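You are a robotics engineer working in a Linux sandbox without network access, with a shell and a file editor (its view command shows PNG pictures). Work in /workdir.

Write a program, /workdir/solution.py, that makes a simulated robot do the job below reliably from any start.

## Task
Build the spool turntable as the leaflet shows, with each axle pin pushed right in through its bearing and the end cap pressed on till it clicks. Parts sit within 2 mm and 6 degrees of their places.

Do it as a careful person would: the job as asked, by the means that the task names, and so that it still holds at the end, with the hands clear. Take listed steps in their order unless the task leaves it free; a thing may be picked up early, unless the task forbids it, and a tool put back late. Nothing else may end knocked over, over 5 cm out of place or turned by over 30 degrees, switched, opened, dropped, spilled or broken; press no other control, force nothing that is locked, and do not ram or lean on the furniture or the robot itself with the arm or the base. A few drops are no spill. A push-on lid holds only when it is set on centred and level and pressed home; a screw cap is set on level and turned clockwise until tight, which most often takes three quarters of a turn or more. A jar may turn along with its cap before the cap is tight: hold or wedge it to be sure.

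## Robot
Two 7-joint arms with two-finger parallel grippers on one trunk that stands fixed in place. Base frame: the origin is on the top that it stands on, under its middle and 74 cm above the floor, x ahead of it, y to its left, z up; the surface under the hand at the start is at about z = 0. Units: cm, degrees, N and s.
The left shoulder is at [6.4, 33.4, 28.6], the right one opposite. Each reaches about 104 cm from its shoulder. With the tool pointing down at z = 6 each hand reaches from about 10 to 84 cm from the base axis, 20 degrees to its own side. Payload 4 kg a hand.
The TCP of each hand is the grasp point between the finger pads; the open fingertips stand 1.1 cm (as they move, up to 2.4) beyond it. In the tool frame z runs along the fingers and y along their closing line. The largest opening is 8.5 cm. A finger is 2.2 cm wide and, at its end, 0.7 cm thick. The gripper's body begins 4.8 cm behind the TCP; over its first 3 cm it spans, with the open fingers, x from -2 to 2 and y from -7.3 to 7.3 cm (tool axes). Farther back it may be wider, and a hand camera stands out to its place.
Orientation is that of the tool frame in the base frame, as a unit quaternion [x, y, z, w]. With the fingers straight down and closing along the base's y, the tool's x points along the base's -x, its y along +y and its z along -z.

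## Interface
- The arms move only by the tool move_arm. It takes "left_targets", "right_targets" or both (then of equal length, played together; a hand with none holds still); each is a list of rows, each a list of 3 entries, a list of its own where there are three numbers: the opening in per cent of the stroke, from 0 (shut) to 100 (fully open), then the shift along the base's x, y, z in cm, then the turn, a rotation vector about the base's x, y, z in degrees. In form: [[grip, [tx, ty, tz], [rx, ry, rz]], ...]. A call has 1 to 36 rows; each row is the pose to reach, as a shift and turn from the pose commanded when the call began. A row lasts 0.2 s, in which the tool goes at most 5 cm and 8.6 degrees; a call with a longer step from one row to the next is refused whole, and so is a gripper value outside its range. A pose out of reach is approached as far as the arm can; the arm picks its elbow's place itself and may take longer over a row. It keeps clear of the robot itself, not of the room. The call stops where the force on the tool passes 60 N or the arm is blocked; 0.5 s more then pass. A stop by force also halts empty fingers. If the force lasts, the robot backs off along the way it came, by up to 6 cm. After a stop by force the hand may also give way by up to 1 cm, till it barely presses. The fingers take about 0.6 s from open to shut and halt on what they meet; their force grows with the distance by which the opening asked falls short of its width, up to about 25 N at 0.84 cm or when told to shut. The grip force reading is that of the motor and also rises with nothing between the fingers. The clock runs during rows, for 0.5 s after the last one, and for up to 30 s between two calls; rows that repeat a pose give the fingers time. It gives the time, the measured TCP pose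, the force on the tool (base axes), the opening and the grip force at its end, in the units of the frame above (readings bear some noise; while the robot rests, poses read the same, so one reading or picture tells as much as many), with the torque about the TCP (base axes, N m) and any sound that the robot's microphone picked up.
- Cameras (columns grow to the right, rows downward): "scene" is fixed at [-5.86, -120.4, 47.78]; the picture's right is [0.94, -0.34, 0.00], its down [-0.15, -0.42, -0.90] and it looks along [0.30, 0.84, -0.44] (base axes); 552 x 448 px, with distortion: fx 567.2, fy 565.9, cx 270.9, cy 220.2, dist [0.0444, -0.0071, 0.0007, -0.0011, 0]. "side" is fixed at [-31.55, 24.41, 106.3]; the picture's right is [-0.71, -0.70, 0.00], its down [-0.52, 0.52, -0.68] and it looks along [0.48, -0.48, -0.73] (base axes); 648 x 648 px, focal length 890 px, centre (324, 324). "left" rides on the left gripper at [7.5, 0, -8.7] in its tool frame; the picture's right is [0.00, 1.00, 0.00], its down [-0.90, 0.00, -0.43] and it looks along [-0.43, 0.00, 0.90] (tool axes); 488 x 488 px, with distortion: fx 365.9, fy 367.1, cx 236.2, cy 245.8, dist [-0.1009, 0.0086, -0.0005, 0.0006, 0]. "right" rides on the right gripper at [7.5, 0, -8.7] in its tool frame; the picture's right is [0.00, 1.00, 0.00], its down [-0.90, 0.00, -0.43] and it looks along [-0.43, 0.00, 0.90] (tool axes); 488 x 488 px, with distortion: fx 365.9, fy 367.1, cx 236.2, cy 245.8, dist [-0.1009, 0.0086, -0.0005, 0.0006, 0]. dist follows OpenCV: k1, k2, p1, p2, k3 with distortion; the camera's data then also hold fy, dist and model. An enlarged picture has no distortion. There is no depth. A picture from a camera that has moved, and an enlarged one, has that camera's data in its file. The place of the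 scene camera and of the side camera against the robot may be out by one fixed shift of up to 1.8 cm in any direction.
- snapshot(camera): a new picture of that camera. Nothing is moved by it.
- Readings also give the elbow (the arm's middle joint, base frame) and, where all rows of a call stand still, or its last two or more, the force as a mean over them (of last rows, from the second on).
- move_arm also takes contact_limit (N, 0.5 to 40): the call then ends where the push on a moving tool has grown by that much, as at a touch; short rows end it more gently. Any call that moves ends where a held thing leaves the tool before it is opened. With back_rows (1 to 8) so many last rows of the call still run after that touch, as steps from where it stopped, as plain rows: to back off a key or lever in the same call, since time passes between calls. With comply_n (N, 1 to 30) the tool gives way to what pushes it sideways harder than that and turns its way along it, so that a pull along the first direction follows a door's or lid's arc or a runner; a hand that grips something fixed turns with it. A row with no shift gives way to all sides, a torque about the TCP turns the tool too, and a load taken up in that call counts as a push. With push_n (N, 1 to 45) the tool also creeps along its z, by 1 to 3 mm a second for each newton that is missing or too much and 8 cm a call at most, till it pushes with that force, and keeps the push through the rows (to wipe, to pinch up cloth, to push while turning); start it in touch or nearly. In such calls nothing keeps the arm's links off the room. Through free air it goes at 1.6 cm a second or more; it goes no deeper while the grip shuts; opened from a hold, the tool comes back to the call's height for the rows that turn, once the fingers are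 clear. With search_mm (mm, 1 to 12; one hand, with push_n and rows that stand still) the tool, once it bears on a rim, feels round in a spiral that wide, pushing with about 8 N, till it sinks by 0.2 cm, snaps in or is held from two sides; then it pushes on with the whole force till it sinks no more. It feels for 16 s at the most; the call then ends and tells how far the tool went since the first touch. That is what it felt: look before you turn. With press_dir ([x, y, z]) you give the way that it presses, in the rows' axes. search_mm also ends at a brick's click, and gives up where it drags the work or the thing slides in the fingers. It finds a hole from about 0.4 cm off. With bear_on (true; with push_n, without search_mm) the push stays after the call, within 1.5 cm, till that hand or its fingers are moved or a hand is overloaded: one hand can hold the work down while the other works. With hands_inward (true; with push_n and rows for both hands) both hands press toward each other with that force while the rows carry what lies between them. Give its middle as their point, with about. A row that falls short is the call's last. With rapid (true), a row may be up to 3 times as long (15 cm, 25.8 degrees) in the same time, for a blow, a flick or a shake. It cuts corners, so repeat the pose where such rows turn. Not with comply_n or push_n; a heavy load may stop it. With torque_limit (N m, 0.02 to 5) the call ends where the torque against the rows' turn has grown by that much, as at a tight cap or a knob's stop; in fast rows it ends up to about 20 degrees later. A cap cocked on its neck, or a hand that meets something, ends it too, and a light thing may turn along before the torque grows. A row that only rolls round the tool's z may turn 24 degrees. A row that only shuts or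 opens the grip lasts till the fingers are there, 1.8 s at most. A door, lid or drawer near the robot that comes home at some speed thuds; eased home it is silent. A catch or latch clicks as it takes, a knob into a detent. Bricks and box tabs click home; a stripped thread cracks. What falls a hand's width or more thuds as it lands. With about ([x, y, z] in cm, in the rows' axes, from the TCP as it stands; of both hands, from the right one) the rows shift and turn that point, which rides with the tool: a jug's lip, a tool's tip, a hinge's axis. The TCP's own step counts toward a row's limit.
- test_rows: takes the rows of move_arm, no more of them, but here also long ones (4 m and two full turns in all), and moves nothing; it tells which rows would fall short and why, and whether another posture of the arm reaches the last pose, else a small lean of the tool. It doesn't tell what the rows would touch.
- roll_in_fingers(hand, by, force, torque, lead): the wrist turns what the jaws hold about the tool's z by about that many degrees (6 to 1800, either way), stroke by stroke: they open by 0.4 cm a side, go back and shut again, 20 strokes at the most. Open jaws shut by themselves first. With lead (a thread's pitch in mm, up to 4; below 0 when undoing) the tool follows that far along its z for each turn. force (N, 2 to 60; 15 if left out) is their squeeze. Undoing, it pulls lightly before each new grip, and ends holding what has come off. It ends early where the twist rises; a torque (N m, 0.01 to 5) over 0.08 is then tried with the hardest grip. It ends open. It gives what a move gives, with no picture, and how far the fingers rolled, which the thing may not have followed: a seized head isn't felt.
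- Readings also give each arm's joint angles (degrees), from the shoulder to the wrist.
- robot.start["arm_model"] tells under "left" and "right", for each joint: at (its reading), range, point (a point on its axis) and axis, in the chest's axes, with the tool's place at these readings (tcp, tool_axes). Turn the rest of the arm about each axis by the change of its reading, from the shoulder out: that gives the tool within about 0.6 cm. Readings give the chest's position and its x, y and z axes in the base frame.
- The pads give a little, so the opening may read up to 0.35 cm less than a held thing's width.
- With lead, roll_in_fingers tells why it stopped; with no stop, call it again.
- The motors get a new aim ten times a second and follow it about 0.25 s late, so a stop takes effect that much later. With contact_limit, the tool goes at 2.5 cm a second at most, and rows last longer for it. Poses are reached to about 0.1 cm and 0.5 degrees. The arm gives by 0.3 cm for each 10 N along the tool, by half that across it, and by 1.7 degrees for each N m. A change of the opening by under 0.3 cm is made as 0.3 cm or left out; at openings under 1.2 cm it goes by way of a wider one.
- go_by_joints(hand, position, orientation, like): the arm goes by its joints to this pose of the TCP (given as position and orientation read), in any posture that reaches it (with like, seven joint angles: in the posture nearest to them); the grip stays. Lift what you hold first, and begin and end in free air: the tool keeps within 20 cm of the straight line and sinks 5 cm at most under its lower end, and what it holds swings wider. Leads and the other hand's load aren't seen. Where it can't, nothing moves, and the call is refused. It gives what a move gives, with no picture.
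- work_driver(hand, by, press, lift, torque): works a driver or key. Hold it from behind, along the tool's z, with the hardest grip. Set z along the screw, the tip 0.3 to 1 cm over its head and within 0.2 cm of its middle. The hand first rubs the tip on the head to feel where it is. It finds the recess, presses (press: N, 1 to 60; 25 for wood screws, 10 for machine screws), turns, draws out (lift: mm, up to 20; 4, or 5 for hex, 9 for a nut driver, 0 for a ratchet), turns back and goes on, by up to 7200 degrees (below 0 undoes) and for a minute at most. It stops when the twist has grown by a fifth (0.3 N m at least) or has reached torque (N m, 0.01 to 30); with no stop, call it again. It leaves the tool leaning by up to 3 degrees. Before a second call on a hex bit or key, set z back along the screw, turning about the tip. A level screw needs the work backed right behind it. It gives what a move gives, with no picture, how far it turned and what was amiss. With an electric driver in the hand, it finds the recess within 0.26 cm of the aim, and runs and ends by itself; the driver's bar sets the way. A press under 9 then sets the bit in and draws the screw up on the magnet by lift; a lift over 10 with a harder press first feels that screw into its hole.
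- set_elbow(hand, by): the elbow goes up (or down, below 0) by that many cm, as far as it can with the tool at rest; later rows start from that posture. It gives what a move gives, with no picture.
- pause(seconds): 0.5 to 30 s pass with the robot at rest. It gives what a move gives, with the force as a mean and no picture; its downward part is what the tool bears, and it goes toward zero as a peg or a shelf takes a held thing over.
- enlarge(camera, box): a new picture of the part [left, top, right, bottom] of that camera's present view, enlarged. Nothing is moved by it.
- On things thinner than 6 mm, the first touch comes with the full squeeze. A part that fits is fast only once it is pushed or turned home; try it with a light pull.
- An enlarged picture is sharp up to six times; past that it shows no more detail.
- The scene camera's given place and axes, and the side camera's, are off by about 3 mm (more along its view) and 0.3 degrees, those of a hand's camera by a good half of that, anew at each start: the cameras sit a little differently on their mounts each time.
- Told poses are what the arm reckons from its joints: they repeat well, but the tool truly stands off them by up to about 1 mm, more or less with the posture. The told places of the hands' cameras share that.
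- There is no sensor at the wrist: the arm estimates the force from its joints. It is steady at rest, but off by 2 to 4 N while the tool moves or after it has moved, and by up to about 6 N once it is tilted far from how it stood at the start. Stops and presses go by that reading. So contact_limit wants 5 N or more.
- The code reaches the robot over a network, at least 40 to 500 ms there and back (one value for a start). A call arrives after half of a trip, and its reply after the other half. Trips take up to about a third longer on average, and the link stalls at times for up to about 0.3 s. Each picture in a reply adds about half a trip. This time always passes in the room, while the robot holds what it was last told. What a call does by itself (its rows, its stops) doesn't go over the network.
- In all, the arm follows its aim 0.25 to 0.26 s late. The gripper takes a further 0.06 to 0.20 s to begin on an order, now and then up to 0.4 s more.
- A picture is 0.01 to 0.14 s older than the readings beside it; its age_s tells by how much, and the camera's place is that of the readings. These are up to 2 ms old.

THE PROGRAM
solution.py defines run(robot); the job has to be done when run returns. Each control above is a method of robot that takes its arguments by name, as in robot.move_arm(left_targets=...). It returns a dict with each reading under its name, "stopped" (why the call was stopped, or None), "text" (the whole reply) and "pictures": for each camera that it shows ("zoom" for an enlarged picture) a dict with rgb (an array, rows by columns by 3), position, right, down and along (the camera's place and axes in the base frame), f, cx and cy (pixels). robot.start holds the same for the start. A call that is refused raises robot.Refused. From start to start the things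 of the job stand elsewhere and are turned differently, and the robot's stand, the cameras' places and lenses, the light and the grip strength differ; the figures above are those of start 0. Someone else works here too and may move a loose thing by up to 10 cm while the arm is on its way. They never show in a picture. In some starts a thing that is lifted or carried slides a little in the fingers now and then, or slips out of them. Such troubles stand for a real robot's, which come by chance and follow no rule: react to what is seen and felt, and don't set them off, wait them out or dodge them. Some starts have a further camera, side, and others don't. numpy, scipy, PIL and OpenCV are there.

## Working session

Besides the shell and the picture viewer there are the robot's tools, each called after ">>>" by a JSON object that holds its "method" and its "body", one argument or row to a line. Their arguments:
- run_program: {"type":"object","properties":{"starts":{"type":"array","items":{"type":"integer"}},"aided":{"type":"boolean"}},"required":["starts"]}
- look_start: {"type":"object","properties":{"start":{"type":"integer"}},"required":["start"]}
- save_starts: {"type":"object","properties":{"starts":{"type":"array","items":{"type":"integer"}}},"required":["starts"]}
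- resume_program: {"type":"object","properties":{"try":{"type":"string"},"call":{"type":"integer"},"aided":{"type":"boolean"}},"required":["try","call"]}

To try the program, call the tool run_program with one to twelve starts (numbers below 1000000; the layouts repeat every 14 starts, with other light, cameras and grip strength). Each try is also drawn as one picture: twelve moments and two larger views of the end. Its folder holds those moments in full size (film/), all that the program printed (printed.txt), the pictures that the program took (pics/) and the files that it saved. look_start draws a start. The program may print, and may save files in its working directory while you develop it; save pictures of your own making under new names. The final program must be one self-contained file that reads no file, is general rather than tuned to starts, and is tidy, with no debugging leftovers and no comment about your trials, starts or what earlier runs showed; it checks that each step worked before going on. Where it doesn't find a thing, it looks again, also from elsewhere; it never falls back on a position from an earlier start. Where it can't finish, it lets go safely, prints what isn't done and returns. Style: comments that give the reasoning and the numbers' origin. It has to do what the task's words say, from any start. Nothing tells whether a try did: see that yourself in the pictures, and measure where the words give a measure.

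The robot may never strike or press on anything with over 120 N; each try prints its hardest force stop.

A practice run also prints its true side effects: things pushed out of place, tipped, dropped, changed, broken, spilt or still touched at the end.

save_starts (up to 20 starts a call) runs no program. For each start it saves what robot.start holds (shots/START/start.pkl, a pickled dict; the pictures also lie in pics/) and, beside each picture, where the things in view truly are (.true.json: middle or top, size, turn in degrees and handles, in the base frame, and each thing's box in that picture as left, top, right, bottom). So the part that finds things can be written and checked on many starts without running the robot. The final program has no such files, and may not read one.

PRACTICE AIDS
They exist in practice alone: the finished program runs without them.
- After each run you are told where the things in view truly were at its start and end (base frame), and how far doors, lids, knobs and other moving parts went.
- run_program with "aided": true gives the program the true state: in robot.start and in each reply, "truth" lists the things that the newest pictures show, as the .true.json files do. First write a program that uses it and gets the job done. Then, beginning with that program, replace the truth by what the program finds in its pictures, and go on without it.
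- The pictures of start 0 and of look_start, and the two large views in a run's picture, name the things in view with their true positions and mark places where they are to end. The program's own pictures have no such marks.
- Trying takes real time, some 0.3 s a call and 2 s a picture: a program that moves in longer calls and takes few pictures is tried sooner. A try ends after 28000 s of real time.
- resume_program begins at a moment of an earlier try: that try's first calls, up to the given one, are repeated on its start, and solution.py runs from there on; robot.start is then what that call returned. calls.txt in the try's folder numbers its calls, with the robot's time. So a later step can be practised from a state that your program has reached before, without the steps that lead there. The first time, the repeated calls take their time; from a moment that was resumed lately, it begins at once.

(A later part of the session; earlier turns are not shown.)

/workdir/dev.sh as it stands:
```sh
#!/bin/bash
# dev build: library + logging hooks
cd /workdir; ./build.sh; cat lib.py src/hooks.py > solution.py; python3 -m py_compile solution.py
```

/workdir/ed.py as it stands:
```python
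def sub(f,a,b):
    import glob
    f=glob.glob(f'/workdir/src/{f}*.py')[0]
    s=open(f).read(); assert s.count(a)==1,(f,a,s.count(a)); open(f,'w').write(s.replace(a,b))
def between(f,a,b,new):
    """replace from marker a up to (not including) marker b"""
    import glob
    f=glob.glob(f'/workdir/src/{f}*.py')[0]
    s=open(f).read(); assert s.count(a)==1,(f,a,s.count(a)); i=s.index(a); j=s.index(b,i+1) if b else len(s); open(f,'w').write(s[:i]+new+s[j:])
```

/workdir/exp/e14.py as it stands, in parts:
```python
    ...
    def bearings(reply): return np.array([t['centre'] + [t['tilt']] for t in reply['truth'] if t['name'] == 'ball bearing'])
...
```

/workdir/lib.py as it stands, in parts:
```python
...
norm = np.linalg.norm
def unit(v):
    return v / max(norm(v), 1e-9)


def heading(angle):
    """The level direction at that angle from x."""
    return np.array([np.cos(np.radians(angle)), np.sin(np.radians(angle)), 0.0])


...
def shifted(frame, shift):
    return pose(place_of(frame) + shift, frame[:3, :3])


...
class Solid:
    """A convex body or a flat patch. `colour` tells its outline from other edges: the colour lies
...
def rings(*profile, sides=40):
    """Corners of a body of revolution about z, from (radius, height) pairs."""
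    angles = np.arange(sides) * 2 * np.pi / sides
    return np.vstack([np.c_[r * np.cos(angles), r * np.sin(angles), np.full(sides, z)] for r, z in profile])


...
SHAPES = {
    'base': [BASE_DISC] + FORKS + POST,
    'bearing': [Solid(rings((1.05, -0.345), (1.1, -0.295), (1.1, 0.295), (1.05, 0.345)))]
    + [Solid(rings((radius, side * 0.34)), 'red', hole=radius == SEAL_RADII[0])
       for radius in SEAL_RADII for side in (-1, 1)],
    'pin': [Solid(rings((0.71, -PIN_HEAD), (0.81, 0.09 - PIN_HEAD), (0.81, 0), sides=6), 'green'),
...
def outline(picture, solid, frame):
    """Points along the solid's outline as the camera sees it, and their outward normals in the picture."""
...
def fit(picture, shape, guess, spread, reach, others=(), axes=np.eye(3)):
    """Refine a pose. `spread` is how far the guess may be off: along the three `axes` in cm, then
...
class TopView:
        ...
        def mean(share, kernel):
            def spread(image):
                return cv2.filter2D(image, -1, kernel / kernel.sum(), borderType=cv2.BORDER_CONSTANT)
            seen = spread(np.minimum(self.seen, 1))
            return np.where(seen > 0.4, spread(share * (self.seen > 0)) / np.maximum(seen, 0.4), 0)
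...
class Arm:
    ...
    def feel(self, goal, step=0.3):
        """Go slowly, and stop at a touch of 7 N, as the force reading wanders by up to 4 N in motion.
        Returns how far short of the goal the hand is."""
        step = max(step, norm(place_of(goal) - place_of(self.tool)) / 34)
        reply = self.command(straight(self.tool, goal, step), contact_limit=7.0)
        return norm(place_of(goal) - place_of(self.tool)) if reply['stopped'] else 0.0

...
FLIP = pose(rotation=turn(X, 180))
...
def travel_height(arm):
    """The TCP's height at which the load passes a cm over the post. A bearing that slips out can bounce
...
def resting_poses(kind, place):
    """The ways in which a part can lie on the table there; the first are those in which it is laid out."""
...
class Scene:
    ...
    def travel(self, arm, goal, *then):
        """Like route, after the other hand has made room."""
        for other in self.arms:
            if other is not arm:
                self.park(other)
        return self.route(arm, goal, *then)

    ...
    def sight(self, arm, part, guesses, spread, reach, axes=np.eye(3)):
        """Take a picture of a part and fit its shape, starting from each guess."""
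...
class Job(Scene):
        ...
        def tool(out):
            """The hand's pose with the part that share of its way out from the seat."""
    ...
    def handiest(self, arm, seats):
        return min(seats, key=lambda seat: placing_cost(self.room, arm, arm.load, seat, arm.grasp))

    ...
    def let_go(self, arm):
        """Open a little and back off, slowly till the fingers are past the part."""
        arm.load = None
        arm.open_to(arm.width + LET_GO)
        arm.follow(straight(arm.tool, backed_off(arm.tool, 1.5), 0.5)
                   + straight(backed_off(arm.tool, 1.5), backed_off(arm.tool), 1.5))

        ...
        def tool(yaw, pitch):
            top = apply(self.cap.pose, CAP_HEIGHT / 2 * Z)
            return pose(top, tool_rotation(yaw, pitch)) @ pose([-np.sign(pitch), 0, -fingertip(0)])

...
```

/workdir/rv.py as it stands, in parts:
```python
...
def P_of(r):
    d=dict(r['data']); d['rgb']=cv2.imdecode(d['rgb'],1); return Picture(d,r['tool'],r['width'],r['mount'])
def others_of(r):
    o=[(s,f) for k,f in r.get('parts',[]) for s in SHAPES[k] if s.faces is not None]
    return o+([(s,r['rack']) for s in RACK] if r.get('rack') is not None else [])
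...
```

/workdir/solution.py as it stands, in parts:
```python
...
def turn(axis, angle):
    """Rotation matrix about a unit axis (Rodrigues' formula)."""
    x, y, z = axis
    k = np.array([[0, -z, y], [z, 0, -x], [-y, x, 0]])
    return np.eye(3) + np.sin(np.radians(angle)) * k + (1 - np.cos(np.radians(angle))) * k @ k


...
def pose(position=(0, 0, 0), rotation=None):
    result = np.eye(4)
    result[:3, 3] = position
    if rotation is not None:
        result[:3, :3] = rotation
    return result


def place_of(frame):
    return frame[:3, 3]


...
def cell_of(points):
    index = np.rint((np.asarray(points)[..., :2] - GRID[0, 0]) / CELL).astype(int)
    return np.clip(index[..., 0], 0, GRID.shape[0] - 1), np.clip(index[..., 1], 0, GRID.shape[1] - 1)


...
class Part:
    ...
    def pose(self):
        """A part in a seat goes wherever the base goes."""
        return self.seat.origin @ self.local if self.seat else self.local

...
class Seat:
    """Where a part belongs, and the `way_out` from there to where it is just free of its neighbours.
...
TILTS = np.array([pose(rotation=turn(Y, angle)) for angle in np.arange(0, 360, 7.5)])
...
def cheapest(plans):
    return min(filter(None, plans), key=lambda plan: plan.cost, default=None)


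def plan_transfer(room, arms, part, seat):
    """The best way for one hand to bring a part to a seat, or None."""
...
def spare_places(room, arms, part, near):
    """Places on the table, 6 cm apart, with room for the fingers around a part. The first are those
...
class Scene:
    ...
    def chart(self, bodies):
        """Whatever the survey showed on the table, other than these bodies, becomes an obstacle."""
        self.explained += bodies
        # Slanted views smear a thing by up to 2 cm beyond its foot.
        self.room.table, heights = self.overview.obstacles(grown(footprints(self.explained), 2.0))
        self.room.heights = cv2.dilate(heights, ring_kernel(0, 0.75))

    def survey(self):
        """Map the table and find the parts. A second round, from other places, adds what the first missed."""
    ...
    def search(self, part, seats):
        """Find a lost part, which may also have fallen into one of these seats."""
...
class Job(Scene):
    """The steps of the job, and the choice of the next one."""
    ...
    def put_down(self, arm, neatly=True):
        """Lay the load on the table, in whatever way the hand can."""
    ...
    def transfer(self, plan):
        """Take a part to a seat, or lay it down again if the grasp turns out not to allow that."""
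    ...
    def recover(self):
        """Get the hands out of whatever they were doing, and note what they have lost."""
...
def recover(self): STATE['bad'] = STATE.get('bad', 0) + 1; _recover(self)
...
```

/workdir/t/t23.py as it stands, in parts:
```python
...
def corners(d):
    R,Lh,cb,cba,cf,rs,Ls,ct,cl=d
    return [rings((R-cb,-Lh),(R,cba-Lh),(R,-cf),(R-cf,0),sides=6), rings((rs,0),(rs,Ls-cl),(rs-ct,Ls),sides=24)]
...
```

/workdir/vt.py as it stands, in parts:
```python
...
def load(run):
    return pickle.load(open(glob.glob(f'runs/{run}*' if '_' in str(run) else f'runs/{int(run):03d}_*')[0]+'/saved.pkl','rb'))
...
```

```bash
cd /workdir; cat > exp/e15.py <<'E'

_work = Job.work
def work(job):
    global grasps
    job.survey()
    all_grasps = grasps
    def by_ends(part): return (g for g in all_grasps(part) if g[0][0] >= len(TILTS))
    side = np.array([Y, Z, X]).T
    by = place_of(job.base.pose)[1]
    for part, y in ((job.bearings[0], by + 14), (job.cap, by + 22)):
        try:
            plans = [p for place in islice(spare_places(job.room, job.arms, part, place_of(job.base.pose)), 3)
                     for a in (90, 0, 45) for p in [plan_transfer(job.room, job.arms, part, Seat(part.kind, 'side', pose([*place, 1.1], turn(Z, a) @ side), Z))] if p]
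            job.transfer(cheapest(plans))
            job.cramped = True; job.chart([])
            xs = np.arange(30, 50, .05); edge = xs[np.argmax(job.room.heights[cell_of(np.c_[xs, 0 * xs + y])] > 0)]
            grasps = by_ends
            for gap in (1.0, 1.2, 1.5, 2, 3, 4):
                plan = cheapest(plan_transfer(job.room, job.arms, part, Seat(part.kind, 'foot', pose([edge - gap, y, 1.1], turn(Z, a) @ side), Z)) for a in (90, -90))
                if plan: break
            grasps = all_grasps
            print(part.kind, 'to', edge, gap, y, bool(plan))
            if plan: job.transfer(plan)
            part.found = False
            job.search(part, [])
        except Setback as e:
            grasps = all_grasps; print('setup', e); job.recover()
            for arm in job.arms:
                if arm.load: job.put_down(arm)
        job.cramped = False; job.chart([])
    _work(job)
Job.work = work
E
./dev.sh; cat exp/e15.py >> solution.py; sed -i 's/> 1300/> 1500/' solution.py
```

```text
(no output)
```

>>> {"method": "run_program", "body": {
  "starts": [1,3,13],
  "aided": true
}}

```text
start 1: the program ran to its end; ended at 487 s after 352 calls; force stops 0; side effects: none; picture: runs/031_start1/film.png
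truly, at the start (base frame, cm): turntable base middle [28.0, -30.8, 3.0], turned 118.0 degrees; ball bearing middle [28.9, -9.8, 1.5], turned 0.0 degrees; axle pin middle [17.6, -18.2, 0.7], turned 146.0 degrees; ball bearing middle [28.9, -13.8, 1.5], turned 0.0 degrees; axle pin middle [1.5, -21.8, 0.7], turned 151.0 degrees; ball bearing middle [28.9, -17.8, 1.5], turned 0.0 degrees; axle pin middle [6.9, -13.7, 0.7], turned -153.0 degrees; ball bearing middle [29.0, -6.4, 1.6], turned -90.0 degrees; platter middle [28.9, -49.6, 1.1], turned -12.0 degrees; end cap middle [16.5, -56.6, 0.8], turned 154.0 degrees; leaflet middle [49.5, -36.9, 13.3], turned -90.0 degrees; leaflet middle [48.9, 32.0, 13.3], turned -90.0 degrees
truly, at the end (base frame, cm): turntable base middle [28.0, -30.8, 3.0], turned 118.0 degrees; ball bearing middle [28.9, -9.8, 1.5], turned 0.0 degrees; axle pin middle [17.6, -18.2, 0.7], turned 146.0 degrees; ball bearing middle [28.9, -13.8, 1.5], turned 0.0 degrees; axle pin middle [1.5, -21.8, 0.7], turned 151.0 degrees; ball bearing middle [41.5, -10.4, 1.1], turned -50.0 degrees; axle pin middle [6.9, -13.7, 0.7], turned -153.0 degrees; ball bearing middle [29.0, -6.4, 1.6], turned -91.0 degrees; platter middle [28.9, -49.6, 1.1], turned -12.0 degrees; end cap middle [32.6, -6.2, 0.8], turned 151.0 degrees; clamp nut middle [25.3, 30.6, 7.0], turned -90.0 degrees; leaflet middle [48.9, 32.0, 13.3], turned -90.0 degrees; fan shroud middle [22.8, 32.0, 5.0], turned -90.0 degrees; new hot end middle [20.9, 32.0, 4.4], turned -90.0 degrees
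bearing to 39.650000000000134 1.0 -16.81322381744258 True
setup the left arm stopped: stopped in row 12 (left hand): the held thing left the tool; the commanded pose is now the measured one
cap to 30.0 3 -8.81322381744258 True
setup the left arm stopped: stopped in row 5 (left hand): the held thing left the tool; the commanded pose is now the measured one
Giving up, as the bearing cannot be found. Still to do: fit bearing 1 in its fork, fit bearing 2 in its fork, fit bearing 3 in its fork, fit axle pin 1, fit axle pin 2, fit axle pin 3, fit the bearing on the post, fit the platter, fit the end cap.
calls 352 t 486.8 pics 124 cpu 84

start 3: the program ran to its end; ended at 282 s after 178 calls; force stops 0; side effects: none; picture: runs/031_start3/film.png
truly, at the start (base frame, cm): turntable base middle [22.1, -37.1, 3.0], turned -15.0 degrees; ball bearing middle [28.9, -9.8, 1.5], turned 0.0 degrees; axle pin middle [22.6, -26.7, 0.7], turned -170.0 degrees; ball bearing middle [28.9, -13.8, 1.5], turned 0.0 degrees; axle pin middle [16.1, -21.9, 0.7], turned -173.0 degrees; ball bearing middle [28.9, -17.8, 1.5], turned 0.0 degrees; axle pin middle [7.8, -14.3, 0.7], turned -137.0 degrees; ball bearing middle [29.0, -6.4, 1.6], turned -90.0 degrees; platter middle [27.2, -57.4, 1.1], turned -48.0 degrees; leaflet middle [51.0, -32.1, 13.3], turned -88.0 degrees; clogged hot end middle [20.9, 14.9, 1.5], turned -90.0 degrees; leaflet middle [48.9, 32.0, 13.3], turned -90.0 degrees
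truly, at the end (base frame, cm): turntable base middle [22.1, -37.1, 3.0], turned -15.0 degrees; ball bearing middle [28.9, -9.8, 1.5], turned 0.0 degrees; axle pin middle [22.6, -26.7, 0.7], turned -170.0 degrees; ball bearing middle [28.9, -13.8, 1.5], turned 0.0 degrees; axle pin middle [16.1, -21.9, 0.7], turned -173.0 degrees; ball bearing middle [35.0, -1.0, 1.1], turned 90.0 degrees; axle pin middle [7.8, -14.3, 0.7], turned -137.0 degrees; ball bearing middle [29.0, -6.4, 1.6], turned -90.0 degrees; platter middle [27.2, -57.4, 1.1], turned -48.0 degrees; end cap middle [41.8, -0.7, 0.8], turned 44.0 degrees; leaflet middle [48.9, 32.0, 13.3], turned -90.0 degrees
bearing to 41.15000000000016 1.0 -22.994106643577965 True
setup the cap has swivelled in the fingers
Giving up, as the cap has swivelled in the fingers. Still to do: fit bearing 1 in its fork, fit bearing 2 in its fork, fit bearing 3 in its fork, fit axle pin 1, fit axle pin 2, fit axle pin 3, fit the bearing on the post, fit the platter, fit the end cap.
calls 178 t 282.3 pics 39 cpu 25

start 13: the program ran to its end; ended at 277 s after 180 calls; force stops 0; side effects: none; picture: runs/031_start13/film.png
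truly, at the start (base frame, cm): turntable base middle [22.3, -39.5, 3.0], turned -72.0 degrees; ball bearing middle [28.9, -14.8, 1.5], turned 0.0 degrees; axle pin middle [11.0, -26.4, 0.7], turned 168.0 degrees; ball bearing middle [28.9, -18.8, 1.5], turned 0.0 degrees; axle pin middle [18.8, -27.0, 0.7], turned 179.0 degrees; ball bearing middle [28.9, -22.8, 1.5], turned 0.0 degrees; axle pin middle [19.5, -20.0, 0.7], turned 177.0 degrees; ball bearing middle [29.0, -11.4, 1.6], turned -90.0 degrees; platter middle [17.9, -58.9, 1.1], turned 108.0 degrees; end cap middle [6.5, -44.6, 0.8], turned 145.0 degrees; leaflet middle [50.8, -33.9, 13.3], turned -88.0 degrees; clogged hot end middle [20.9, 9.9, 1.5], turned -90.0 degrees; leaflet middle [48.9, 27.0, 13.3], turned -90.0 degrees
truly, at the end (base frame, cm): turntable base middle [22.3, -39.5, 3.0], turned -72.0 degrees; ball bearing middle [28.9, -14.8, 1.5], turned 0.0 degrees; axle pin middle [11.0, -26.4, 0.7], turned 168.0 degrees; ball bearing middle [28.9, -18.8, 1.5], turned 0.0 degrees; axle pin middle [18.8, -27.0, 0.7], turned 179.0 degrees; ball bearing middle [40.0, -25.8, 1.1], turned -180.0 degrees; axle pin middle [19.5, -20.0, 0.7], turned 177.0 degrees; ball bearing middle [29.0, -11.4, 1.6], turned -90.0 degrees; platter middle [17.9, -58.9, 1.1], turned 108.0 degrees; end cap middle [32.0, -0.6, 0.8], turned 133.0 degrees; leaflet middle [48.9, 27.0, 13.3], turned -90.0 degrees
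bearing to 40.900000000000155 1.0 -25.621478617092862 True
setup the cap has swivelled in the fingers
Giving up, as the cap has swivelled in the fingers. Still to do: fit bearing 1 in its fork, fit bearing 2 in its fork, fit bearing 3 in its fork, fit axle pin 1, fit axle pin 2, fit axle pin 3, fit the bearing on the post, fit the platter, fit the end cap.
calls 180 t 276.6 pics 39 cpu 26
```

```bash
cd /workdir; ./lg 031_start1 70 150 | grep -v "mv r" | sed -E 's/ q \[[^]]*\]//; s/ F \[[^]]*\]//' | cut -c1-170 | head -n 62; echo; ./lg 031_start3 100 180 | grep -v " mv " | cut -c1-170
```

```text
71 98 see#16 identify r cap s=1.00 L=8 d=[.08 -.01 -.07] a=2.7 z=.68 err [-.09 -.04 -.12] T [16.5, -56.6, .8] y154 t0
71 98 -> mounts [(3, [-.16, .03, .05], .15), (7, [.07, .11, -.11], .19)]
71 98 PICK bearing left -> side cost .0 at [29.01 -17.77 1.5] [90. 0 0.]
75 114 mv l 24 [29.55 11.4 19.23] [113 0 0] w 3.36 
76 117 mv l 14 [29.07 -17.8 8.05] [90 0 0] w 3.36 
78 118 see#17 locate l bearing s=.87 L=9 d=[-.12 .05 -.01] a=1.7 z=1.49 err [-.02 .08 -.01] T [28.9, -17.8, 1.5] y0 t90
79 120 mv l 2 [28.77 -17.91 6.] [90 2 0] w 3.36 
80 122 mv l 7 feel [28.88 -17.73 2.93] [90 2 0] w 3.36 
82 123 see#18 locate l bearing s=.97 L=10 d=[.01 -.06 -.03] a=1.2 z=1.46 err [-.01 .02 -.04] T [28.9, -17.8, 1.5] y0 t90
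83 125 mv l 2 [28.9 -17.75 2.97] [90 2 0] w 2.17 
84 126 mv l 3 [28.94 -17.78 5.04] [90 2 0] w 2.17 
86 127 see#19 measure_load l bearing s=.89 L=13 d=[0 -.05 .02] a=.1 z=3.55 err [-.07 -.06 .05] T [29.0, -17.8, 3.5] y-1 t90
86 127 PLACE side
88 131 mv l 11 [38.03 -2.86 6.23] [90 2 0] w 2.17 
90 132 see#20 measure_load l bearing s=.86 L=13 d=[-.02 .02 -.01] a=1.5 z=4.78 err [-.1 -.02 .08] T [38.1, -2.9, 4.7] y-13 t90
91 133 mv l 1 [38.01 -2.83 6.18] [90 0 0] w 2.17 
92 135 mv l 6 feel [37.97 -2.99 3.57] [90 0 -1] w 2.17 
94 136 see#21 measure_load l bearing s=.87 L=13 d=[0. 0 .06] a=.1 z=2.18 err [-.04 .02 .08] T [38.0, -3.1, 2.1] y-40 t88
95 137 mv l 1 [38.05 -2.9 3.48] [90 0 -1] w 2.17 
96 138 mv l 1 [38.06 -2.92 3.59] [90 0 0] w 2.17 
97 140 mv l 4 feel [38.07 -2.92 2.56] [90 0 -1] w 2.17 
98 141 mv l 2 [37.99 -2.87 2.51] [90 0 0] w 2.72 
99 143 mv l 7 [37.96 -2.95 7.53] [90 0 0] w 2.72 
99 143 PICK bearing left -> foot cost 1.6 at [38. -3. 1.1] [180. 8. 0.]
101 148 mv l 17 [38.92 -3. 7.68] [180 7 0] w 1.92 
102 149 mv l 1 [38.58 -3.01 5.68] [180 8 0] w 1.92 
103 150 mv l 6 feel [38.17 -2.94 2.72] [-180 7 0] w 1.92 
104 152 mv l 2 [38.22 -3.02 2.74] [-180 7 0] w .68 
105 153 mv l 3 [38.21 -2.97 4.76] [-180 7 0] w .68 
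105 153 PLACE foot
107 156 mv l 24 [38.84 -7.83 6.45] [115 2 4] w .0 stopped in row 12 (left hand): the held thing left the tool; the commanded pose is now the measured one stopped in row 1
107 156 !! place the left arm stopped: stopped in row 12 (left hand): the held thing left the tool; the commanded pose is now the measured one
107 156 RECOVER 
109 158 mv l 2 [38.85 -7.82 6.48] [115 2 4] w 1.2 
110 160 mv l 5 [39.12 -7.78 9.37] [115 2 4] w 1.2 
111 161 PICK cap right -> side cost 7.6 at [16.41 -56.64 .68] [15. 45. 0.]
113 168 mv l 24 [39.87 40.67 26.94] [-159 0 0] w 1.2 
114 171 mv l 10 [33.58 60.46 33.] [-105 0 0] w 1.2 
118 177 see#22 locate r cap s=1.00 L=8 d=[-.03 .13 .02] a=.9 z=.71 err [-.12 .09 -.09] T [16.5, -56.6, .8] y154 t0
122 181 see#23 locate r cap s=1.00 L=7 d=[.04 .01 .01] a=.1 z=.72 err [-.09 .1 -.08] T [16.5, -56.6, .8] y154 t0
127 186 see#24 measure_load r cap s=1.00 L=5 d=[-.02 .02 -.06] a=.1 z=2.72 err [-.08 .05 -.08] T [16.5, -56.5, 2.8] y154 t0
127 186 PLACE side
132 195 see#25 measure_load r cap s=.99 L=5 d=[.02 .02 -.01] a=.2 z=9.07 err [.01 .02 -.03] T [38.0, -3.1, 9.1] y-180 t90
136 200 see#26 measure_load r cap s=.96 L=6 d=[-.02 0 .01] a=.4 z=2.93 err [-.03 -.05 -.07] T [38.0, -3.0, 3.0] y179 t90
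141 206 PICK cap left -> foot cost 2.1 at [38. -3. 1.1] [0 23. 0.]
146 232 mv l 24 [44.25 25.64 17.57] [101 0 0] w 2.68 
147 236 mv l 19 [35.63 -2.97 7.89] [0 22 0] w 2.68 
149 237 see#27 locate l cap s=1.00 L=7 d=[0 0. -.02] a=1.0 z=1.08 err [0 .1 -.02] T [38.0, -3.1, 1.1] y179 t90
150 238 mv l 2 [36.39 -2.98 5.92] [-1 23 0] w 2.68 

104 159 PLACE foot
104 159 PUT_DOWN 
104 159 PLACE a spare place
113 172 SEARCH bearing
118 178 wide#22 l
119 178 see#23 triangulate l bearing s=.35 L=12 d=[-.03 -.45 -1.84] a=4.4 z=-.74 err [.13 -.87 -1.84] T [35.0, -1.0, 1.1] y90 t90
120 178 see#24 triangulate l bearing s=.35 L=14 d=[.16 -.39 -.94] a=1.0 z=.16 err [.16 -.39 -.94] T [35.0, -1.0, 1.1] y90 t90
121 178 see#25 triangulate l bearing s=.38 L=13 d=[.16 -.36 -.89] a=.7 z=.21 err [.16 -.36 -.89] T [35.0, -1.0, 1.1] y90 t90
126 192 wide#26 l
127 192 see#27 triangulate l bearing s=.83 L=13 d=[-.44 .27 .16] a=6.2 z=1.26 err [.16 .15 .16] T [35.0, -1.0, 1.1] y90 t90
128 192 see#28 triangulate l bearing s=.32 L=14 d=[-.13 .39 -.71] a=49.1 z=-.36 err [-12.64 16.91 -1.46] T [35.0, -1.0, 1.1] y90 t90
129 192 see#29 triangulate l bearing s=.80 L=13 d=[.56 .05 -.67] a=5.4 z=.43 err [.56 .05 -.67] T [35.0, -1.0, 1.1] y90 t90
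130 192 see#30 triangulate l bearing s=.84 L=13 d=[.15 .15 .19] a=7.4 z=1.29 err [.15 .15 .19] T [35.0, -1.0, 1.1] y90 t90
134 201 see#31 triangulate l bearing s=.86 L=13 d=[-.01 -.02 -.12] a=4.1 z=1.17 err [.13 .14 .07] T [35.0, -1.0, 1.1] y90 t90
134 201 PICK cap right -> side cost 7.6 at [6.85 -41.48 .75] [135. 45. -0.]
141 219 see#32 locate r cap s=1.00 L=8 d=[-.02 -.02 -0.] a=1.6 z=.74 err [.04 -.1 -.06] T [6.8, -41.4, .8] y-143 t0
145 223 see#33 locate r cap s=.94 L=7 d=[-.04 0 .03] a=.5 z=.78 err [0 -.11 -.02] T [6.8, -41.4, .8] y-143 t0
150 228 see#34 measure_load r cap s=1.00 L=5 d=[.01 0. -.01] a=.1 z=2.79 err [.09 -.08 -.01] T [6.7, -41.4, 2.8] y-143 t0
150 228 PLACE side
155 238 see#35 measure_load r cap s=.84 L=10 d=[0 -.13 -.08] a=1.8 z=9.09 err [.04 -.05 -.01] T [36.0, -7.1, 9.1] y180 t90
155 238 !! place the cap has swivelled in the fingers
155 238 RECOVER 
157 241 PUT_DOWN 
157 241 PLACE a spare place
161 245 see#36 measure_load r cap s=.97 L=6 d=[-.07 .09 .1] a=1.6 z=8.67 err [.02 .08 .07] T [40.8, .0, 8.6] y-137 t80
161 245 !! place the cap has swivelled in the fingers
161 245 !! put_down the cap has swivelled in the fingers
161 245 PUT_DOWN 
161 245 PLACE a spare place
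166 255 see#37 measure_load r cap s=.99 L=5 d=[.03 .05 -.01] a=.2 z=8.06 err [-.04 .07 .06] T [41.1, .0, 8.0] y44 t0
170 259 see#38 measure_load r cap s=.83 L=10 d=[.08 -.08 -.17] a=1.8 z=1.58 err [.05 .03 -.12] T [41.0, .0, 1.7] y44 t0
170 259 !! place the cap has swivelled in the fingers
170 259 !! put_down the cap has swivelled in the fingers
170 259 PUT_DOWN 
```

```bash
cd /workdir; ./lg 031_start1 150 215 | sed -E 's/ q \[[^]]*\]//; s/ F \[[^]]*\]//' | cut -c1-130 | awk 'NR<14 || !/ mv /' | head -n 48;  ./lg 031_start13 95 125 | sed -E 's/ q \[[^]]*\]//; s/ F \[[^]]*\]//' | cut -c1-110 | grep -v see | head -n 14; ./py rv.py "031_start3:34,35,36,37,38" 5 260
```

```text
150 238 mv l 2 [36.39 -2.98 5.92] [-1 23 0] w 2.68 
151 240 mv l 6 feel [37.55 -2.98 3.21] [-1 23 0] w 2.68 
153 241 see#28 locate l cap s=1.00 L=7 d=[.01 0 .01] a=.1 z=1.08 err [.01 .1 -.02] T [38.0, -3.1, 1.1] y179 t90
154 243 mv l 2 [37.55 -2.97 3.22] [-1 23 0] w 1.48 
155 244 mv l 3 [37.54 -2.96 5.21] [-1 23 0] w 1.48 
155 244 PLACE foot
157 245 mv l 24 [37.48 -2.99 10.25] [1 22 -1] w .0 stopped in row 5 (left hand): the held thing left the tool; the commanded pose 
157 245 !! place the left arm stopped: stopped in row 5 (left hand): the held thing left the tool; the commanded pose is now the m
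157 245 RECOVER 
159 247 SEARCH bearing
161 250 mv l 8 [33.54 -6.36 18.39] [-15 0 0] w .0 
162 251 mv l 2 [33.53 -6.36 18.4] [-15 0 0] w 8.51 
164 253 wide#29 l
165 253 see#30 triangulate l bearing s=.38 L=14 d=[-.14 .19 -.47] a=16.8 z=.63 err [.37 .05 -.47] T [41.5, -10.4, 1.1] y-50 t90
166 253 see#31 triangulate l bearing s=.40 L=16 d=[.03 -.05 -.6] a=45.3 z=.50 err [3.82 .21 -1.1] T [29.0, -6.4, 1.6] y-91 t0
167 253 see#32 triangulate l bearing s=.04 L=13 d=[-.05 -.21 -.31] a=24.5 z=4.52 err [-2.84 2.38 3.42] T [41.5, -10.4, 1.1] y-50 t
168 253 see#33 triangulate l bearing s=.00 L=12 d=[.04 -.01 .04] a=2.7 z=1.14 err [-2.75 2.58 .04] T [41.5, -10.4, 1.1] y-50 t90
172 260 wide#34 l
173 260 see#35 triangulate l bearing s=.43 L=12 d=[1.28 .96 -3.73] a=23.3 z=-2.63 err [1.63 1.45 -3.73] T [41.5, -10.4, 1.1] y-50 
174 260 see#36 triangulate l bearing s=.36 L=15 d=[-.03 .41 -.6] a=12.0 z=-.25 err [3.55 1.13 -1.85] T [29.0, -6.4, 1.6] y-91 t0
175 260 see#37 triangulate l bearing s=.00 L=14 d=[-.06 .2 .24] a=2.4 z=5.07 err [-2.84 2.8 3.97] T [41.5, -10.4, 1.1] y-50 t90
176 260 see#38 triangulate l bearing s=.00 L=12 d=[-.05 -.04 -.16] a=7.0 z=.94 err [-2.83 2.55 -.16] T [41.5, -10.4, 1.1] y-50 t90
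181 273 wide#39 l
182 273 see#40 triangulate l bearing s=.40 L=14 d=[-.18 .29 -.11] a=11.9 z=.99 err [-.09 -.32 -.11] T [41.5, -10.4, 1.1] y-50 t90
183 273 see#41 triangulate l bearing s=.35 L=15 d=[-.28 -.53 -1.32] a=24.5 z=-.22 err [3.32 -.55 -1.82] T [29.0, -6.4, 1.6] y-91 t
184 273 see#42 triangulate l bearing s=.19 L=14 d=[.24 -.35 .6] a=25.2 z=1.70 err [-3.28 -11. .2] T [28.9, -13.8, 1.5] y0 t90
185 273 see#43 triangulate l bearing s=.00 L=13 d=[.11 -.14 -.08] a=26.3 z=4.75 err [-2.67 2.46 3.65] T [41.5, -10.4, 1.1] y-50 t9
186 273 see#44 triangulate l bearing s=.00 L=13 d=[.01 -.18 .34] a=5.0 z=1.44 err [-2.77 2.41 .34] T [41.5, -10.4, 1.1] y-50 t90
190 282 wide#45 l
191 282 see#46 triangulate l bearing s=.42 L=14 d=[-.14 .35 -.27] a=11.0 z=.83 err [-.02 -.47 -.27] T [41.5, -10.4, 1.1] y-50 t90
192 282 see#47 triangulate l bearing s=.38 L=15 d=[-.14 -.34 -.82] a=23.0 z=.28 err [3.57 -.42 -1.32] T [29.0, -6.4, 1.6] y-91 t0
193 282 see#48 triangulate l bearing s=.26 L=14 d=[.75 -.02 .43] a=6.7 z=1.53 err [11.39 17.69 -.07] T [29.0, -6.4, 1.6] y-91 t0
198 296 wide#49 l
199 296 see#50 triangulate l bearing s=.30 L=12 d=[.24 -.41 -.66] a=9.3 z=.44 err [.81 -.44 -.66] T [41.5, -10.4, 1.1] y-50 t90
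200 296 see#51 triangulate l bearing s=.40 L=15 d=[.14 -.05 -.75] a=36.0 z=.35 err [3.99 .18 -1.25] T [29.0, -6.4, 1.6] y-91 t0
201 296 see#52 triangulate l bearing s=.25 L=14 d=[.35 -.18 .38] a=15.5 z=1.48 err [11.01 17.96 -.12] T [29.0, -6.4, 1.6] y-91 t0
205 303 wide#53 l
206 303 see#54 triangulate l bearing s=.29 L=14 d=[-.19 -.11 -.11] a=26.9 z=.99 err [.13 .39 -.11] T [41.5, -10.4, 1.1] y-50 t90
207 303 see#55 triangulate l bearing s=.38 L=15 d=[-.03 .58 -1.08] a=13.2 z=-.73 err [3.65 1.32 -2.33] T [29.0, -6.4, 1.6] y-91 t0
211 310 wide#56 l
212 310 see#57 triangulate l bearing s=.83 L=1 d=[.29 -.75 -.06] a=12.3 z=1.04 err [.12 -.23 -.06] T [41.5, -10.4, 1.1] y-50 t90
213 310 see#58 triangulate l bearing s=.43 L=17 d=[-.02 -.02 -.74] a=49.7 z=.36 err [3.51 .28 -1.24] T [29.0, -6.4, 1.6] y-91 t0
214 310 see#59 triangulate l bearing s=.27 L=16 d=[.26 -.11 .42] a=14.9 z=1.52 err [10.73 17.91 -.08] T [29.0, -6.4, 1.6] y-91 t0
95 139 mv l 2 [33.04 -3.87 2.57] [90 -2 0] w 2.77 
96 141 mv l 6 [33.06 -3.73 7.62] [90 -2 0] w 2.77 
96 141 PICK bearing left -> foot cost 2.1 at [33. -4. 1.1] [180. 22. 0.]
98 146 mv l 19 [35.64 -4.04 7.37] [-180 23 0] w 1.98 
99 147 mv l 1 [34.84 -3.96 5.68] [-180 22 0] w 1.98 
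100 149 mv l 7 feel [33.72 -3.98 2.78] [180 22 0] w 1.98 
101 151 mv l 2 [33.73 -3.98 2.8] [-180 22 0] w .68 
102 152 mv l 3 [33.78 -4.02 4.86] [180 22 0] w .68 
102 152 PLACE foot
104 158 mv l 24 [39.4 -20.73 6.46] [33 8 -3] w .68 
105 160 mv l 7 [39.33 -25.61 6.51] [0 15 0] w .68 
106 161 mv l 1 [39.39 -25.66 6.5] [0 15 0] w .68 
107 162 mv l 6 feel [39.43 -25.65 3.8] [0 15 0] w .68 
108 163 mv l 1 [39.36 -25.6 4.01] [0 15 0] w .68 
```

View /workdir/pics/m.png

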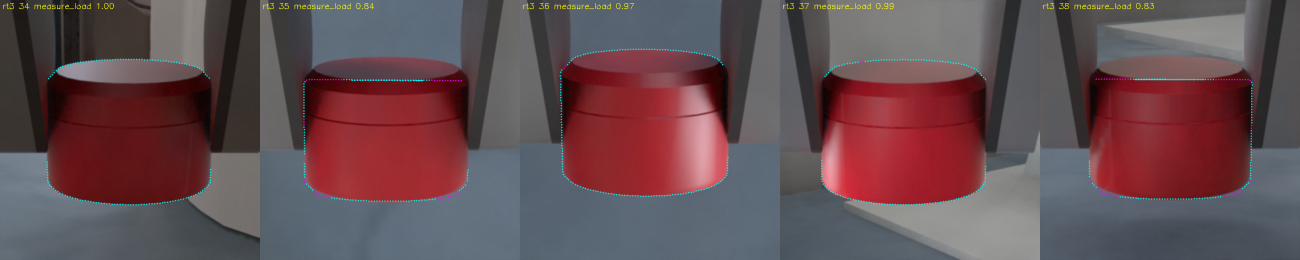

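```bash
cd /workdir; cat rv.py; ./py rv.py "031_start1:30,35,40,46,50,54 031_start3:23,27" 4 300
```

```text
# dev: view recorded pictures: rv.py RUN "[ids]" cols size   or   rv.py "RUN:ids RUN:ids" cols size
import sys
from vt import *
def loadrec(run):
    d=pickle.load(open(glob.glob(f'runs/{run}*')[0]+'/rec.pkl','rb')); return d
def P_of(r):
    d=dict(r['data']); d['rgb']=cv2.imdecode(d['rgb'],1); return Picture(d,r['tool'],r['width'],r['mount'])
def others_of(r):
    o=[(s,f) for k,f in r.get('parts',[]) for s in SHAPES[k] if s.faces is not None]
    return o+([(s,r['rack']) for s in RACK] if r.get('rack') is not None else [])
def show(r,shape,fr,text):
    P=P_of(r); im=(255*(P.rgb/255)**0.75)[:,:,::-1].astype('u1').copy()
    if shape:
        for solid,pts,n in visible_outlines(P,shape,fr,P.hand+others_of(r)):
            c=P.colour(solid.colour) if solid.colour else None; px=P.project(pts)
            m,cl=nearest_edges(P,px,n,4,solid,c); ok=(abs(m)<max(1.5,.025*P.scale(place_of(fr))))&(cl>.25)
            for (u,v),g in zip(px,ok): cv2.circle(im,(int(round(u)),int(round(v))),1,(255,255,0) if g else (255,0,255),-1)
    im=im[::-1,::-1].copy(); cv2.putText(im,text,(4,16),0,.5,(0,255,255),1); return im
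if __name__=='__main__':
    a=sys.argv[1:]; ims=[]
    jobs=[(x.split(':')[0],eval('['+x.split(':')[1]+']')) for x in a.pop(0).split()] if ':' in a[0] else [(a.pop(0),eval(a.pop(0)))]
    for run,ids in jobs:
        R=loadrec(run)['rec']
        for i in ids:
            r=R[i]; ims.append(show(r,SHAPES[r['kind']] if r['kind'] and len(a)<3 else None,r.get('result'),f"{run[-3:]} {i} {r['who']} {r.get('support',0):.2f}"))
    sheet(ims,int(a[0]),int(a[1]))
```

View /workdir/pics/m.png

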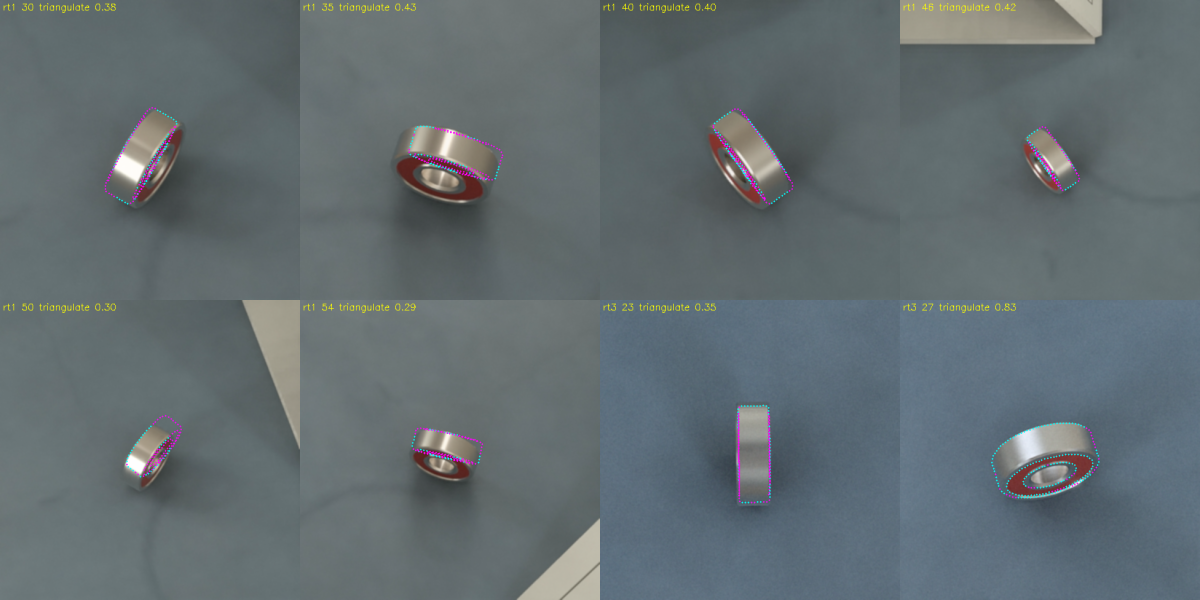

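```bash
cd /workdir; cat > /tmp/e4.py <<'E'
import sys; sys.path.insert(0,'/workdir')
from ed import sub, between
sub(3,"""        if solid.traced:
            points, normals = outline(picture, solid, frame)
""","""        # A hole in an end face that is seen edge on is a mere line, and would match any edge.
        grazed = solid.normal is not None and abs(frame[:3, :3] @ solid.normal @ sight) < 0.15 and not solid.colour
        if solid.traced and not grazed:
            points, normals = outline(picture, solid, frame)
""")
sub(3,"""    for solid in shape:
        # A hole""","""    sight = unit(place_of(frame) - picture.eye)
    for solid in shape:
        # A hole""")
between(2,"        flat = np.linalg.svd(","        self.radius =","""        self.middle = self.corners.mean(0)
        _, extents, axes = np.linalg.svd(self.corners - self.middle, full_matrices=False)
        self.normal = axes[2] if extents[2] < 1e-6 else None
        self.faces = np.unique(ConvexHull(self.corners).equations.round(5), axis=0) if self.normal is None else None
""")
E
python3 /tmp/e4.py; cat > t/t34.py <<'E'
from rv import *
import time
from multiprocessing import Pool
def job(run):
    out=[]
    for i,r in enumerate(pickle.load(open(run+'/rec.pkl','rb'))['rec']):
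        if r.get('kind')=='bearing' and r['who'] in('triangulate','lead') and len(r['guesses'])>5 and i<90:
            P=P_of(r); g0=place_of(r['guesses'][0]); ray=unit(g0+.15*Z-P.eye)
            known=[place_of(f) for k,f in r['parts'] if k=='bearing']
            ts=[np.array(t['centre']) for t in r['truth'] if t['name']=='ball bearing' and all(norm(t['centre']-k)>1 for k in known)]
            off=min([norm(np.cross(t-P.eye,ray)) for t in ts] or [9])
            row=[]
            for shifts in ([0*Z],[0*Z]+[.7*heading(a) for a in range(0,360,90)],[0*Z]+[.8*heading(a) for a in range(0,360,60)]):
                t0=time.process_time()
                G=[shifted(g,ray*(g[2,3]-g0[2]-.15)/ray[2]*[1,1,0]+s) for g in r['guesses'] for s in shifts]
                f=max((fit(P,SHAPES['bearing'],g,r['spread'],r['reach'],others_of(r),r['axes']) for g in G),key=lambda f:f.score)
                e=min([norm(np.cross(t-place_of(f.pose),ray)) for t in ts] or [9])
                row.append((f.support if f.length>4 else 0,e,time.process_time()-t0))
            out.append((run[5:]+f':{i}',off,r['support'],row))
    return out
if __name__=='__main__':
    with Pool(2) as p: res=sum(p.map(job,[r for r in sorted(glob.glob('runs/02[3-9]_*')+glob.glob('runs/03*')) if glob.glob(r+'/rec.pkl')],1),[])
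    pos=[x for x in res if x[1]<1.5]; neg=[x for x in res if x[1]>=2.2]
    print(len(pos),len(neg),'old',sum(x[2]>.45 for x in pos),sum(x[2]>.45 for x in neg))
    for k in range(3):
        print(k,'found',sum(x[3][k][0]>.45 and x[3][k][1]<.3 for x in pos),'wrong',sum(x[3][k][0]>.45 and x[3][k][1]>=.3 for x in pos),'false',sum(x[3][k][0]>.45 for x in neg),'t',np.mean([x[3][k][2] for x in res]).round(1))
    for x in pos: print(x[0],f'{x[1]:.1f} {x[2]:.2f}',[f'{s:.2f}/{e:.1f}' for s,e,_ in x[3]])
E
cat > t/t35.py <<'E'
from rv import *
rows=[]
for run in sorted(glob.glob('runs/02[6-9]_*')+glob.glob('runs/03*')):
    if not glob.glob(run+'/rec.pkl'): continue
    first=True
    for i,r in enumerate(pickle.load(open(run+'/rec.pkl','rb'))['rec']):
        if r.get('kind')=='cap' and r['who']=='measure_load' and (first or '031' in run) and r['reach']<.5:
            first=False; P=P_of(r); G=r['guesses']; h=len(G)//2
            fs=[max((fit(P,SHAPES['cap'],g,r['spread'],r['reach'],(),r['axes']) for g in gs),key=lambda f:f.score) for gs in (G[:h],G[h:])]
            rows.append(f"{run[5:8]}_{run[14:]}:{i} {fs[0].score:.1f}/{fs[1].score:.1f}")
print(' | '.join(rows))
E
export OMP_NUM_THREADS=1 OPENBLAS_NUM_THREADS=1; ./py t/t35.py; time timeout 520 ./py t/t34.py
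```

```text
026_15:108 3.1/1.6 | 026_18:114 3.0/2.1 | 026_19:129 3.2/1.2 | 026_24:129 3.2/1.2 | 026_25:129 3.3/1.0 | 026_26:117 3.1/0.4 | 029_16:108 3.2/0.9 | 029_21:102 3.3/1.7 | 029_28:134 3.1/1.0 | 029_30:110 3.7/3.3 | 029_31:155 2.9/0.9 | 029_33:128 3.1/1.5 | 029_34:125 3.2/2.1 | 029_35:102 3.3/1.5 | 029_36:119 3.5/0.9 | 029_37:148 3.0/1.5 | 029_40:158 3.6/1.0 | 029_41:125 2.9/0.9 | 030_17:135 2.9/0.9 | 030_20:128 3.0/2.7 | 030_27:147 3.0/1.1 | 030_39:121 3.2/1.4 | 031_1:24 3.1/1.5 | 031_1:25 2.9/2.8 | 031_1:26 3.2/2.1 | 031_13:33 2.9/1.9 | 031_13:34 2.9/2.2 | 031_13:35 2.9/2.1 | 031_13:36 3.0/3.2 | 031_13:37 2.9/1.8 | 031_13:38 3.0/2.0 | 031_3:34 3.1/1.5 | 031_3:35 3.6/2.0 | 031_3:36 2.9/3.6 | 031_3:37 3.0/1.5 | 031_3:38 3.6/1.8
23 83 old 8 2
0 found 10 wrong 3 false 0 t 0.7
1 found 15 wrong 0 false 1 t 3.5
2 found 15 wrong 0 false 3 t 4.9
026_start16:20 1.1 0.95 ['0.00/1.2', '0.84/0.0', '0.85/0.0']
026_start16:28 0.8 0.23 ['0.21/1.5', '0.56/0.1', '0.58/0.1']
026_start16:34 0.4 0.42 ['0.52/0.4', '0.75/0.1', '0.74/0.1']
029_start16:29 0.5 0.84 ['0.50/0.4', '0.80/0.0', '0.83/0.0']
030_start14:39 0.2 0.85 ['0.85/0.1', '0.85/0.1', '0.85/0.1']
031_start1:30 0.1 0.38 ['0.70/0.0', '0.73/0.0', '0.70/0.0']
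031_start1:35 0.3 0.43 ['0.91/0.1', '0.91/0.1', '0.91/0.1']
031_start1:40 0.2 0.40 ['0.83/0.1', '0.83/0.1', '0.83/0.1']
031_start1:46 0.4 0.42 ['0.72/0.2', '0.80/0.2', '0.84/0.2']
031_start1:50 0.2 0.30 ['0.52/0.1', '0.56/0.1', '0.54/0.1']
031_start1:54 0.3 0.29 ['0.92/0.2', '0.92/0.2', '0.92/0.2']
031_start1:57 0.6 0.83 ['0.00/0.2', '0.00/0.2', '0.00/0.2']
031_start1:61 0.0 0.33 ['0.30/0.2', '0.33/0.2', '0.33/0.2']
031_start1:80 0.0 0.25 ['0.30/0.4', '0.30/0.4', '0.30/0.4']
031_start1:84 0.1 0.41 ['0.36/0.0', '0.38/0.0', '0.38/0.0']
031_start1:88 0.2 0.32 ['0.35/0.1', '0.39/0.0', '0.37/0.0']
031_start13:24 0.4 0.38 ['0.37/0.1', '0.37/0.1', '0.37/0.1']
031_start13:26 0.2 0.80 ['0.89/0.1', '0.89/0.1', '0.89/0.1']
031_start13:29 0.4 0.91 ['0.87/0.1', '0.91/0.1', '0.92/0.1']
031_start3:23 0.2 0.35 ['0.39/0.2', '0.39/0.2', '0.39/0.2']
031_start3:25 0.3 0.38 ['0.36/0.2', '0.36/0.2', '0.37/0.2']
031_start3:27 0.3 0.83 ['0.90/0.2', '0.90/0.2', '0.90/0.2']
031_start3:30 0.3 0.84 ['0.61/0.4', '0.92/0.2', '0.91/0.3']
real	8m29.932s
user	16m6.860s
sys	0m4.162s
```

```bash
cd /workdir; cp src_ctx8_start/2_shapes.py src_ctx8_start/3_vision.py src/; cat > /tmp/e5.py <<'E'
import sys; sys.path.insert(0,'/workdir')
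from ed import sub, between
sub(2,"[Solid(rings((0.48, -0.75), sides=24))] * 2","[Solid(rings((0.48, -0.75), sides=24), hole=True)] * 2")
sub(3,"""    for solid in shape:
        if solid.traced:
""","""    # Seen within 15 degrees of edge on, a plain hole in an end face is a mere line, which any glare would match.
    edge_on = abs(frame[:3, 2] @ unit(place_of(frame) - picture.eye)) < 0.25
    for solid in shape:
        if solid.traced and not (edge_on and solid.hole and not solid.colour):
""")
sub(7,"""        if part is self.cap:
            guesses.append(part.pose @ FLIP)             # it is nearly alike at both ends
""","")
between(7,"        # A bearing's rings lie close together","        if part is self.base and found.length < 20:","""        found = self.sight(arm, seen, self.starts(seen.kind, seen.pose, reach / 2),
                           [reach, reach, 0.06, lean, lean, 8 * reach], reach)
""")
sub(7,"""    def locate(self, arm, part, reach):""",'''    @staticmethod
    def starts(kind, frame, distance):
        """A bearing's rings lie close together and can catch an outline that starts off, so start from all sides."""
        return [frame] + [shifted(frame, distance * heading(angle)) for angle in range(0, 360, 90) if kind == 'bearing']

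    def locate(self, arm, part, reach):''')
between(7,"        point = ray[landed.argmax()]","        if kind == 'platter':           # it may lean","""        floor, frames = ray[landed.argmax(), 2] - 0.5, []
        for resting in resting_poses(kind, np.zeros(2)):
            middle = ray[np.argmax(ray[:, 2] < floor + max(resting[2, 3], 0.501))]
            frames += self.starts(kind, shifted(resting, [*middle[:2], floor]), 0.7)
""")
sub(7,"""                guesses = [lead.pose, lead.pose @ FLIP] if part is self.cap else [lead.pose]
""","""                # The cap is nearly alike at both ends.
                guesses = [lead.pose, lead.pose @ FLIP] if part is self.cap else [lead.pose]
""")
between(8,"    def put_down(self, arm, neatly=True):","    def handiest(",'''    def put_down(self, arm, neatly=True):
        """Lay the load on the table, in whatever way the hand can. How it lies is seen afresh afterwards."""
        part = arm.load
        places = list(islice(spare_places(self.room, self.arms, part, place_of(arm.tool)), 12))
        for place in places if neatly and arm.mishaps < 4 else []:
            seats = [Seat(part.kind, 'a spare place', frame, Z) for frame in resting_poses(part.kind, place)]
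            if self.place(arm, self.handiest(arm, seats)):
                break
        if arm.load:
            # Failing that, lower it as it is till it touches.
            for place in places[:4]:
                if self.travel(arm, pose([*place, travel_height(arm)], arm.tool[:3, :3])):
                    break
            arm.feel(shifted(arm.tool, -arm.tool[2, 3] * Z))
            self.let_go(arm)
        part.found = False

''')
E
python3 /tmp/e5.py; ./build.sh; awk 'length>120' lib.py; sed -n '/def let_go/,/# ---- Pressing/p' src/8_job.py;  sed -n '/def landings/,/def may_be/p' src/7_scene.py
```

```text
    def let_go(self, arm):
        """Open a little and back off, slowly till the fingers are past the part."""
        arm.load = None
        arm.open_to(arm.width + LET_GO)
        arm.follow(straight(arm.tool, backed_off(arm.tool, 1.5), 0.5)
                   + straight(backed_off(arm.tool, 1.5), backed_off(arm.tool), 1.5))

    # ---- Pressing
    def landings(self, kind, eye, place):
        """Poses in which a part that is seen toward that place may lie, on the table or on what stands there."""
        ray = np.linspace(eye, [*place, 0.5], 150)
        landed = ray[:, 2] < 0.501
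        for solid, frame in self.room.bodies():
            if solid.radius > HUB_RADIUS and kind != 'platter':
                landed |= solid.distance(apply(inverse(frame), ray)) < 0.5
        floor, frames = ray[landed.argmax(), 2] - 0.5, []
        for resting in resting_poses(kind, np.zeros(2)):
            middle = ray[np.argmax(ray[:, 2] < floor + max(resting[2, 3], 0.501))]
            frames += self.starts(kind, shifted(resting, [*middle[:2], floor]), 0.7)
        if kind == 'platter':           # it may lean on the base
            middle = ray[np.argmax(ray[:, 2] < 3)]
            frames += [pose(middle, turn(heading(angle), lean)) for angle in range(0, 360, 45) for lean in (12, 30)]
        return frames

    def may_be(self, part, found, support):
```

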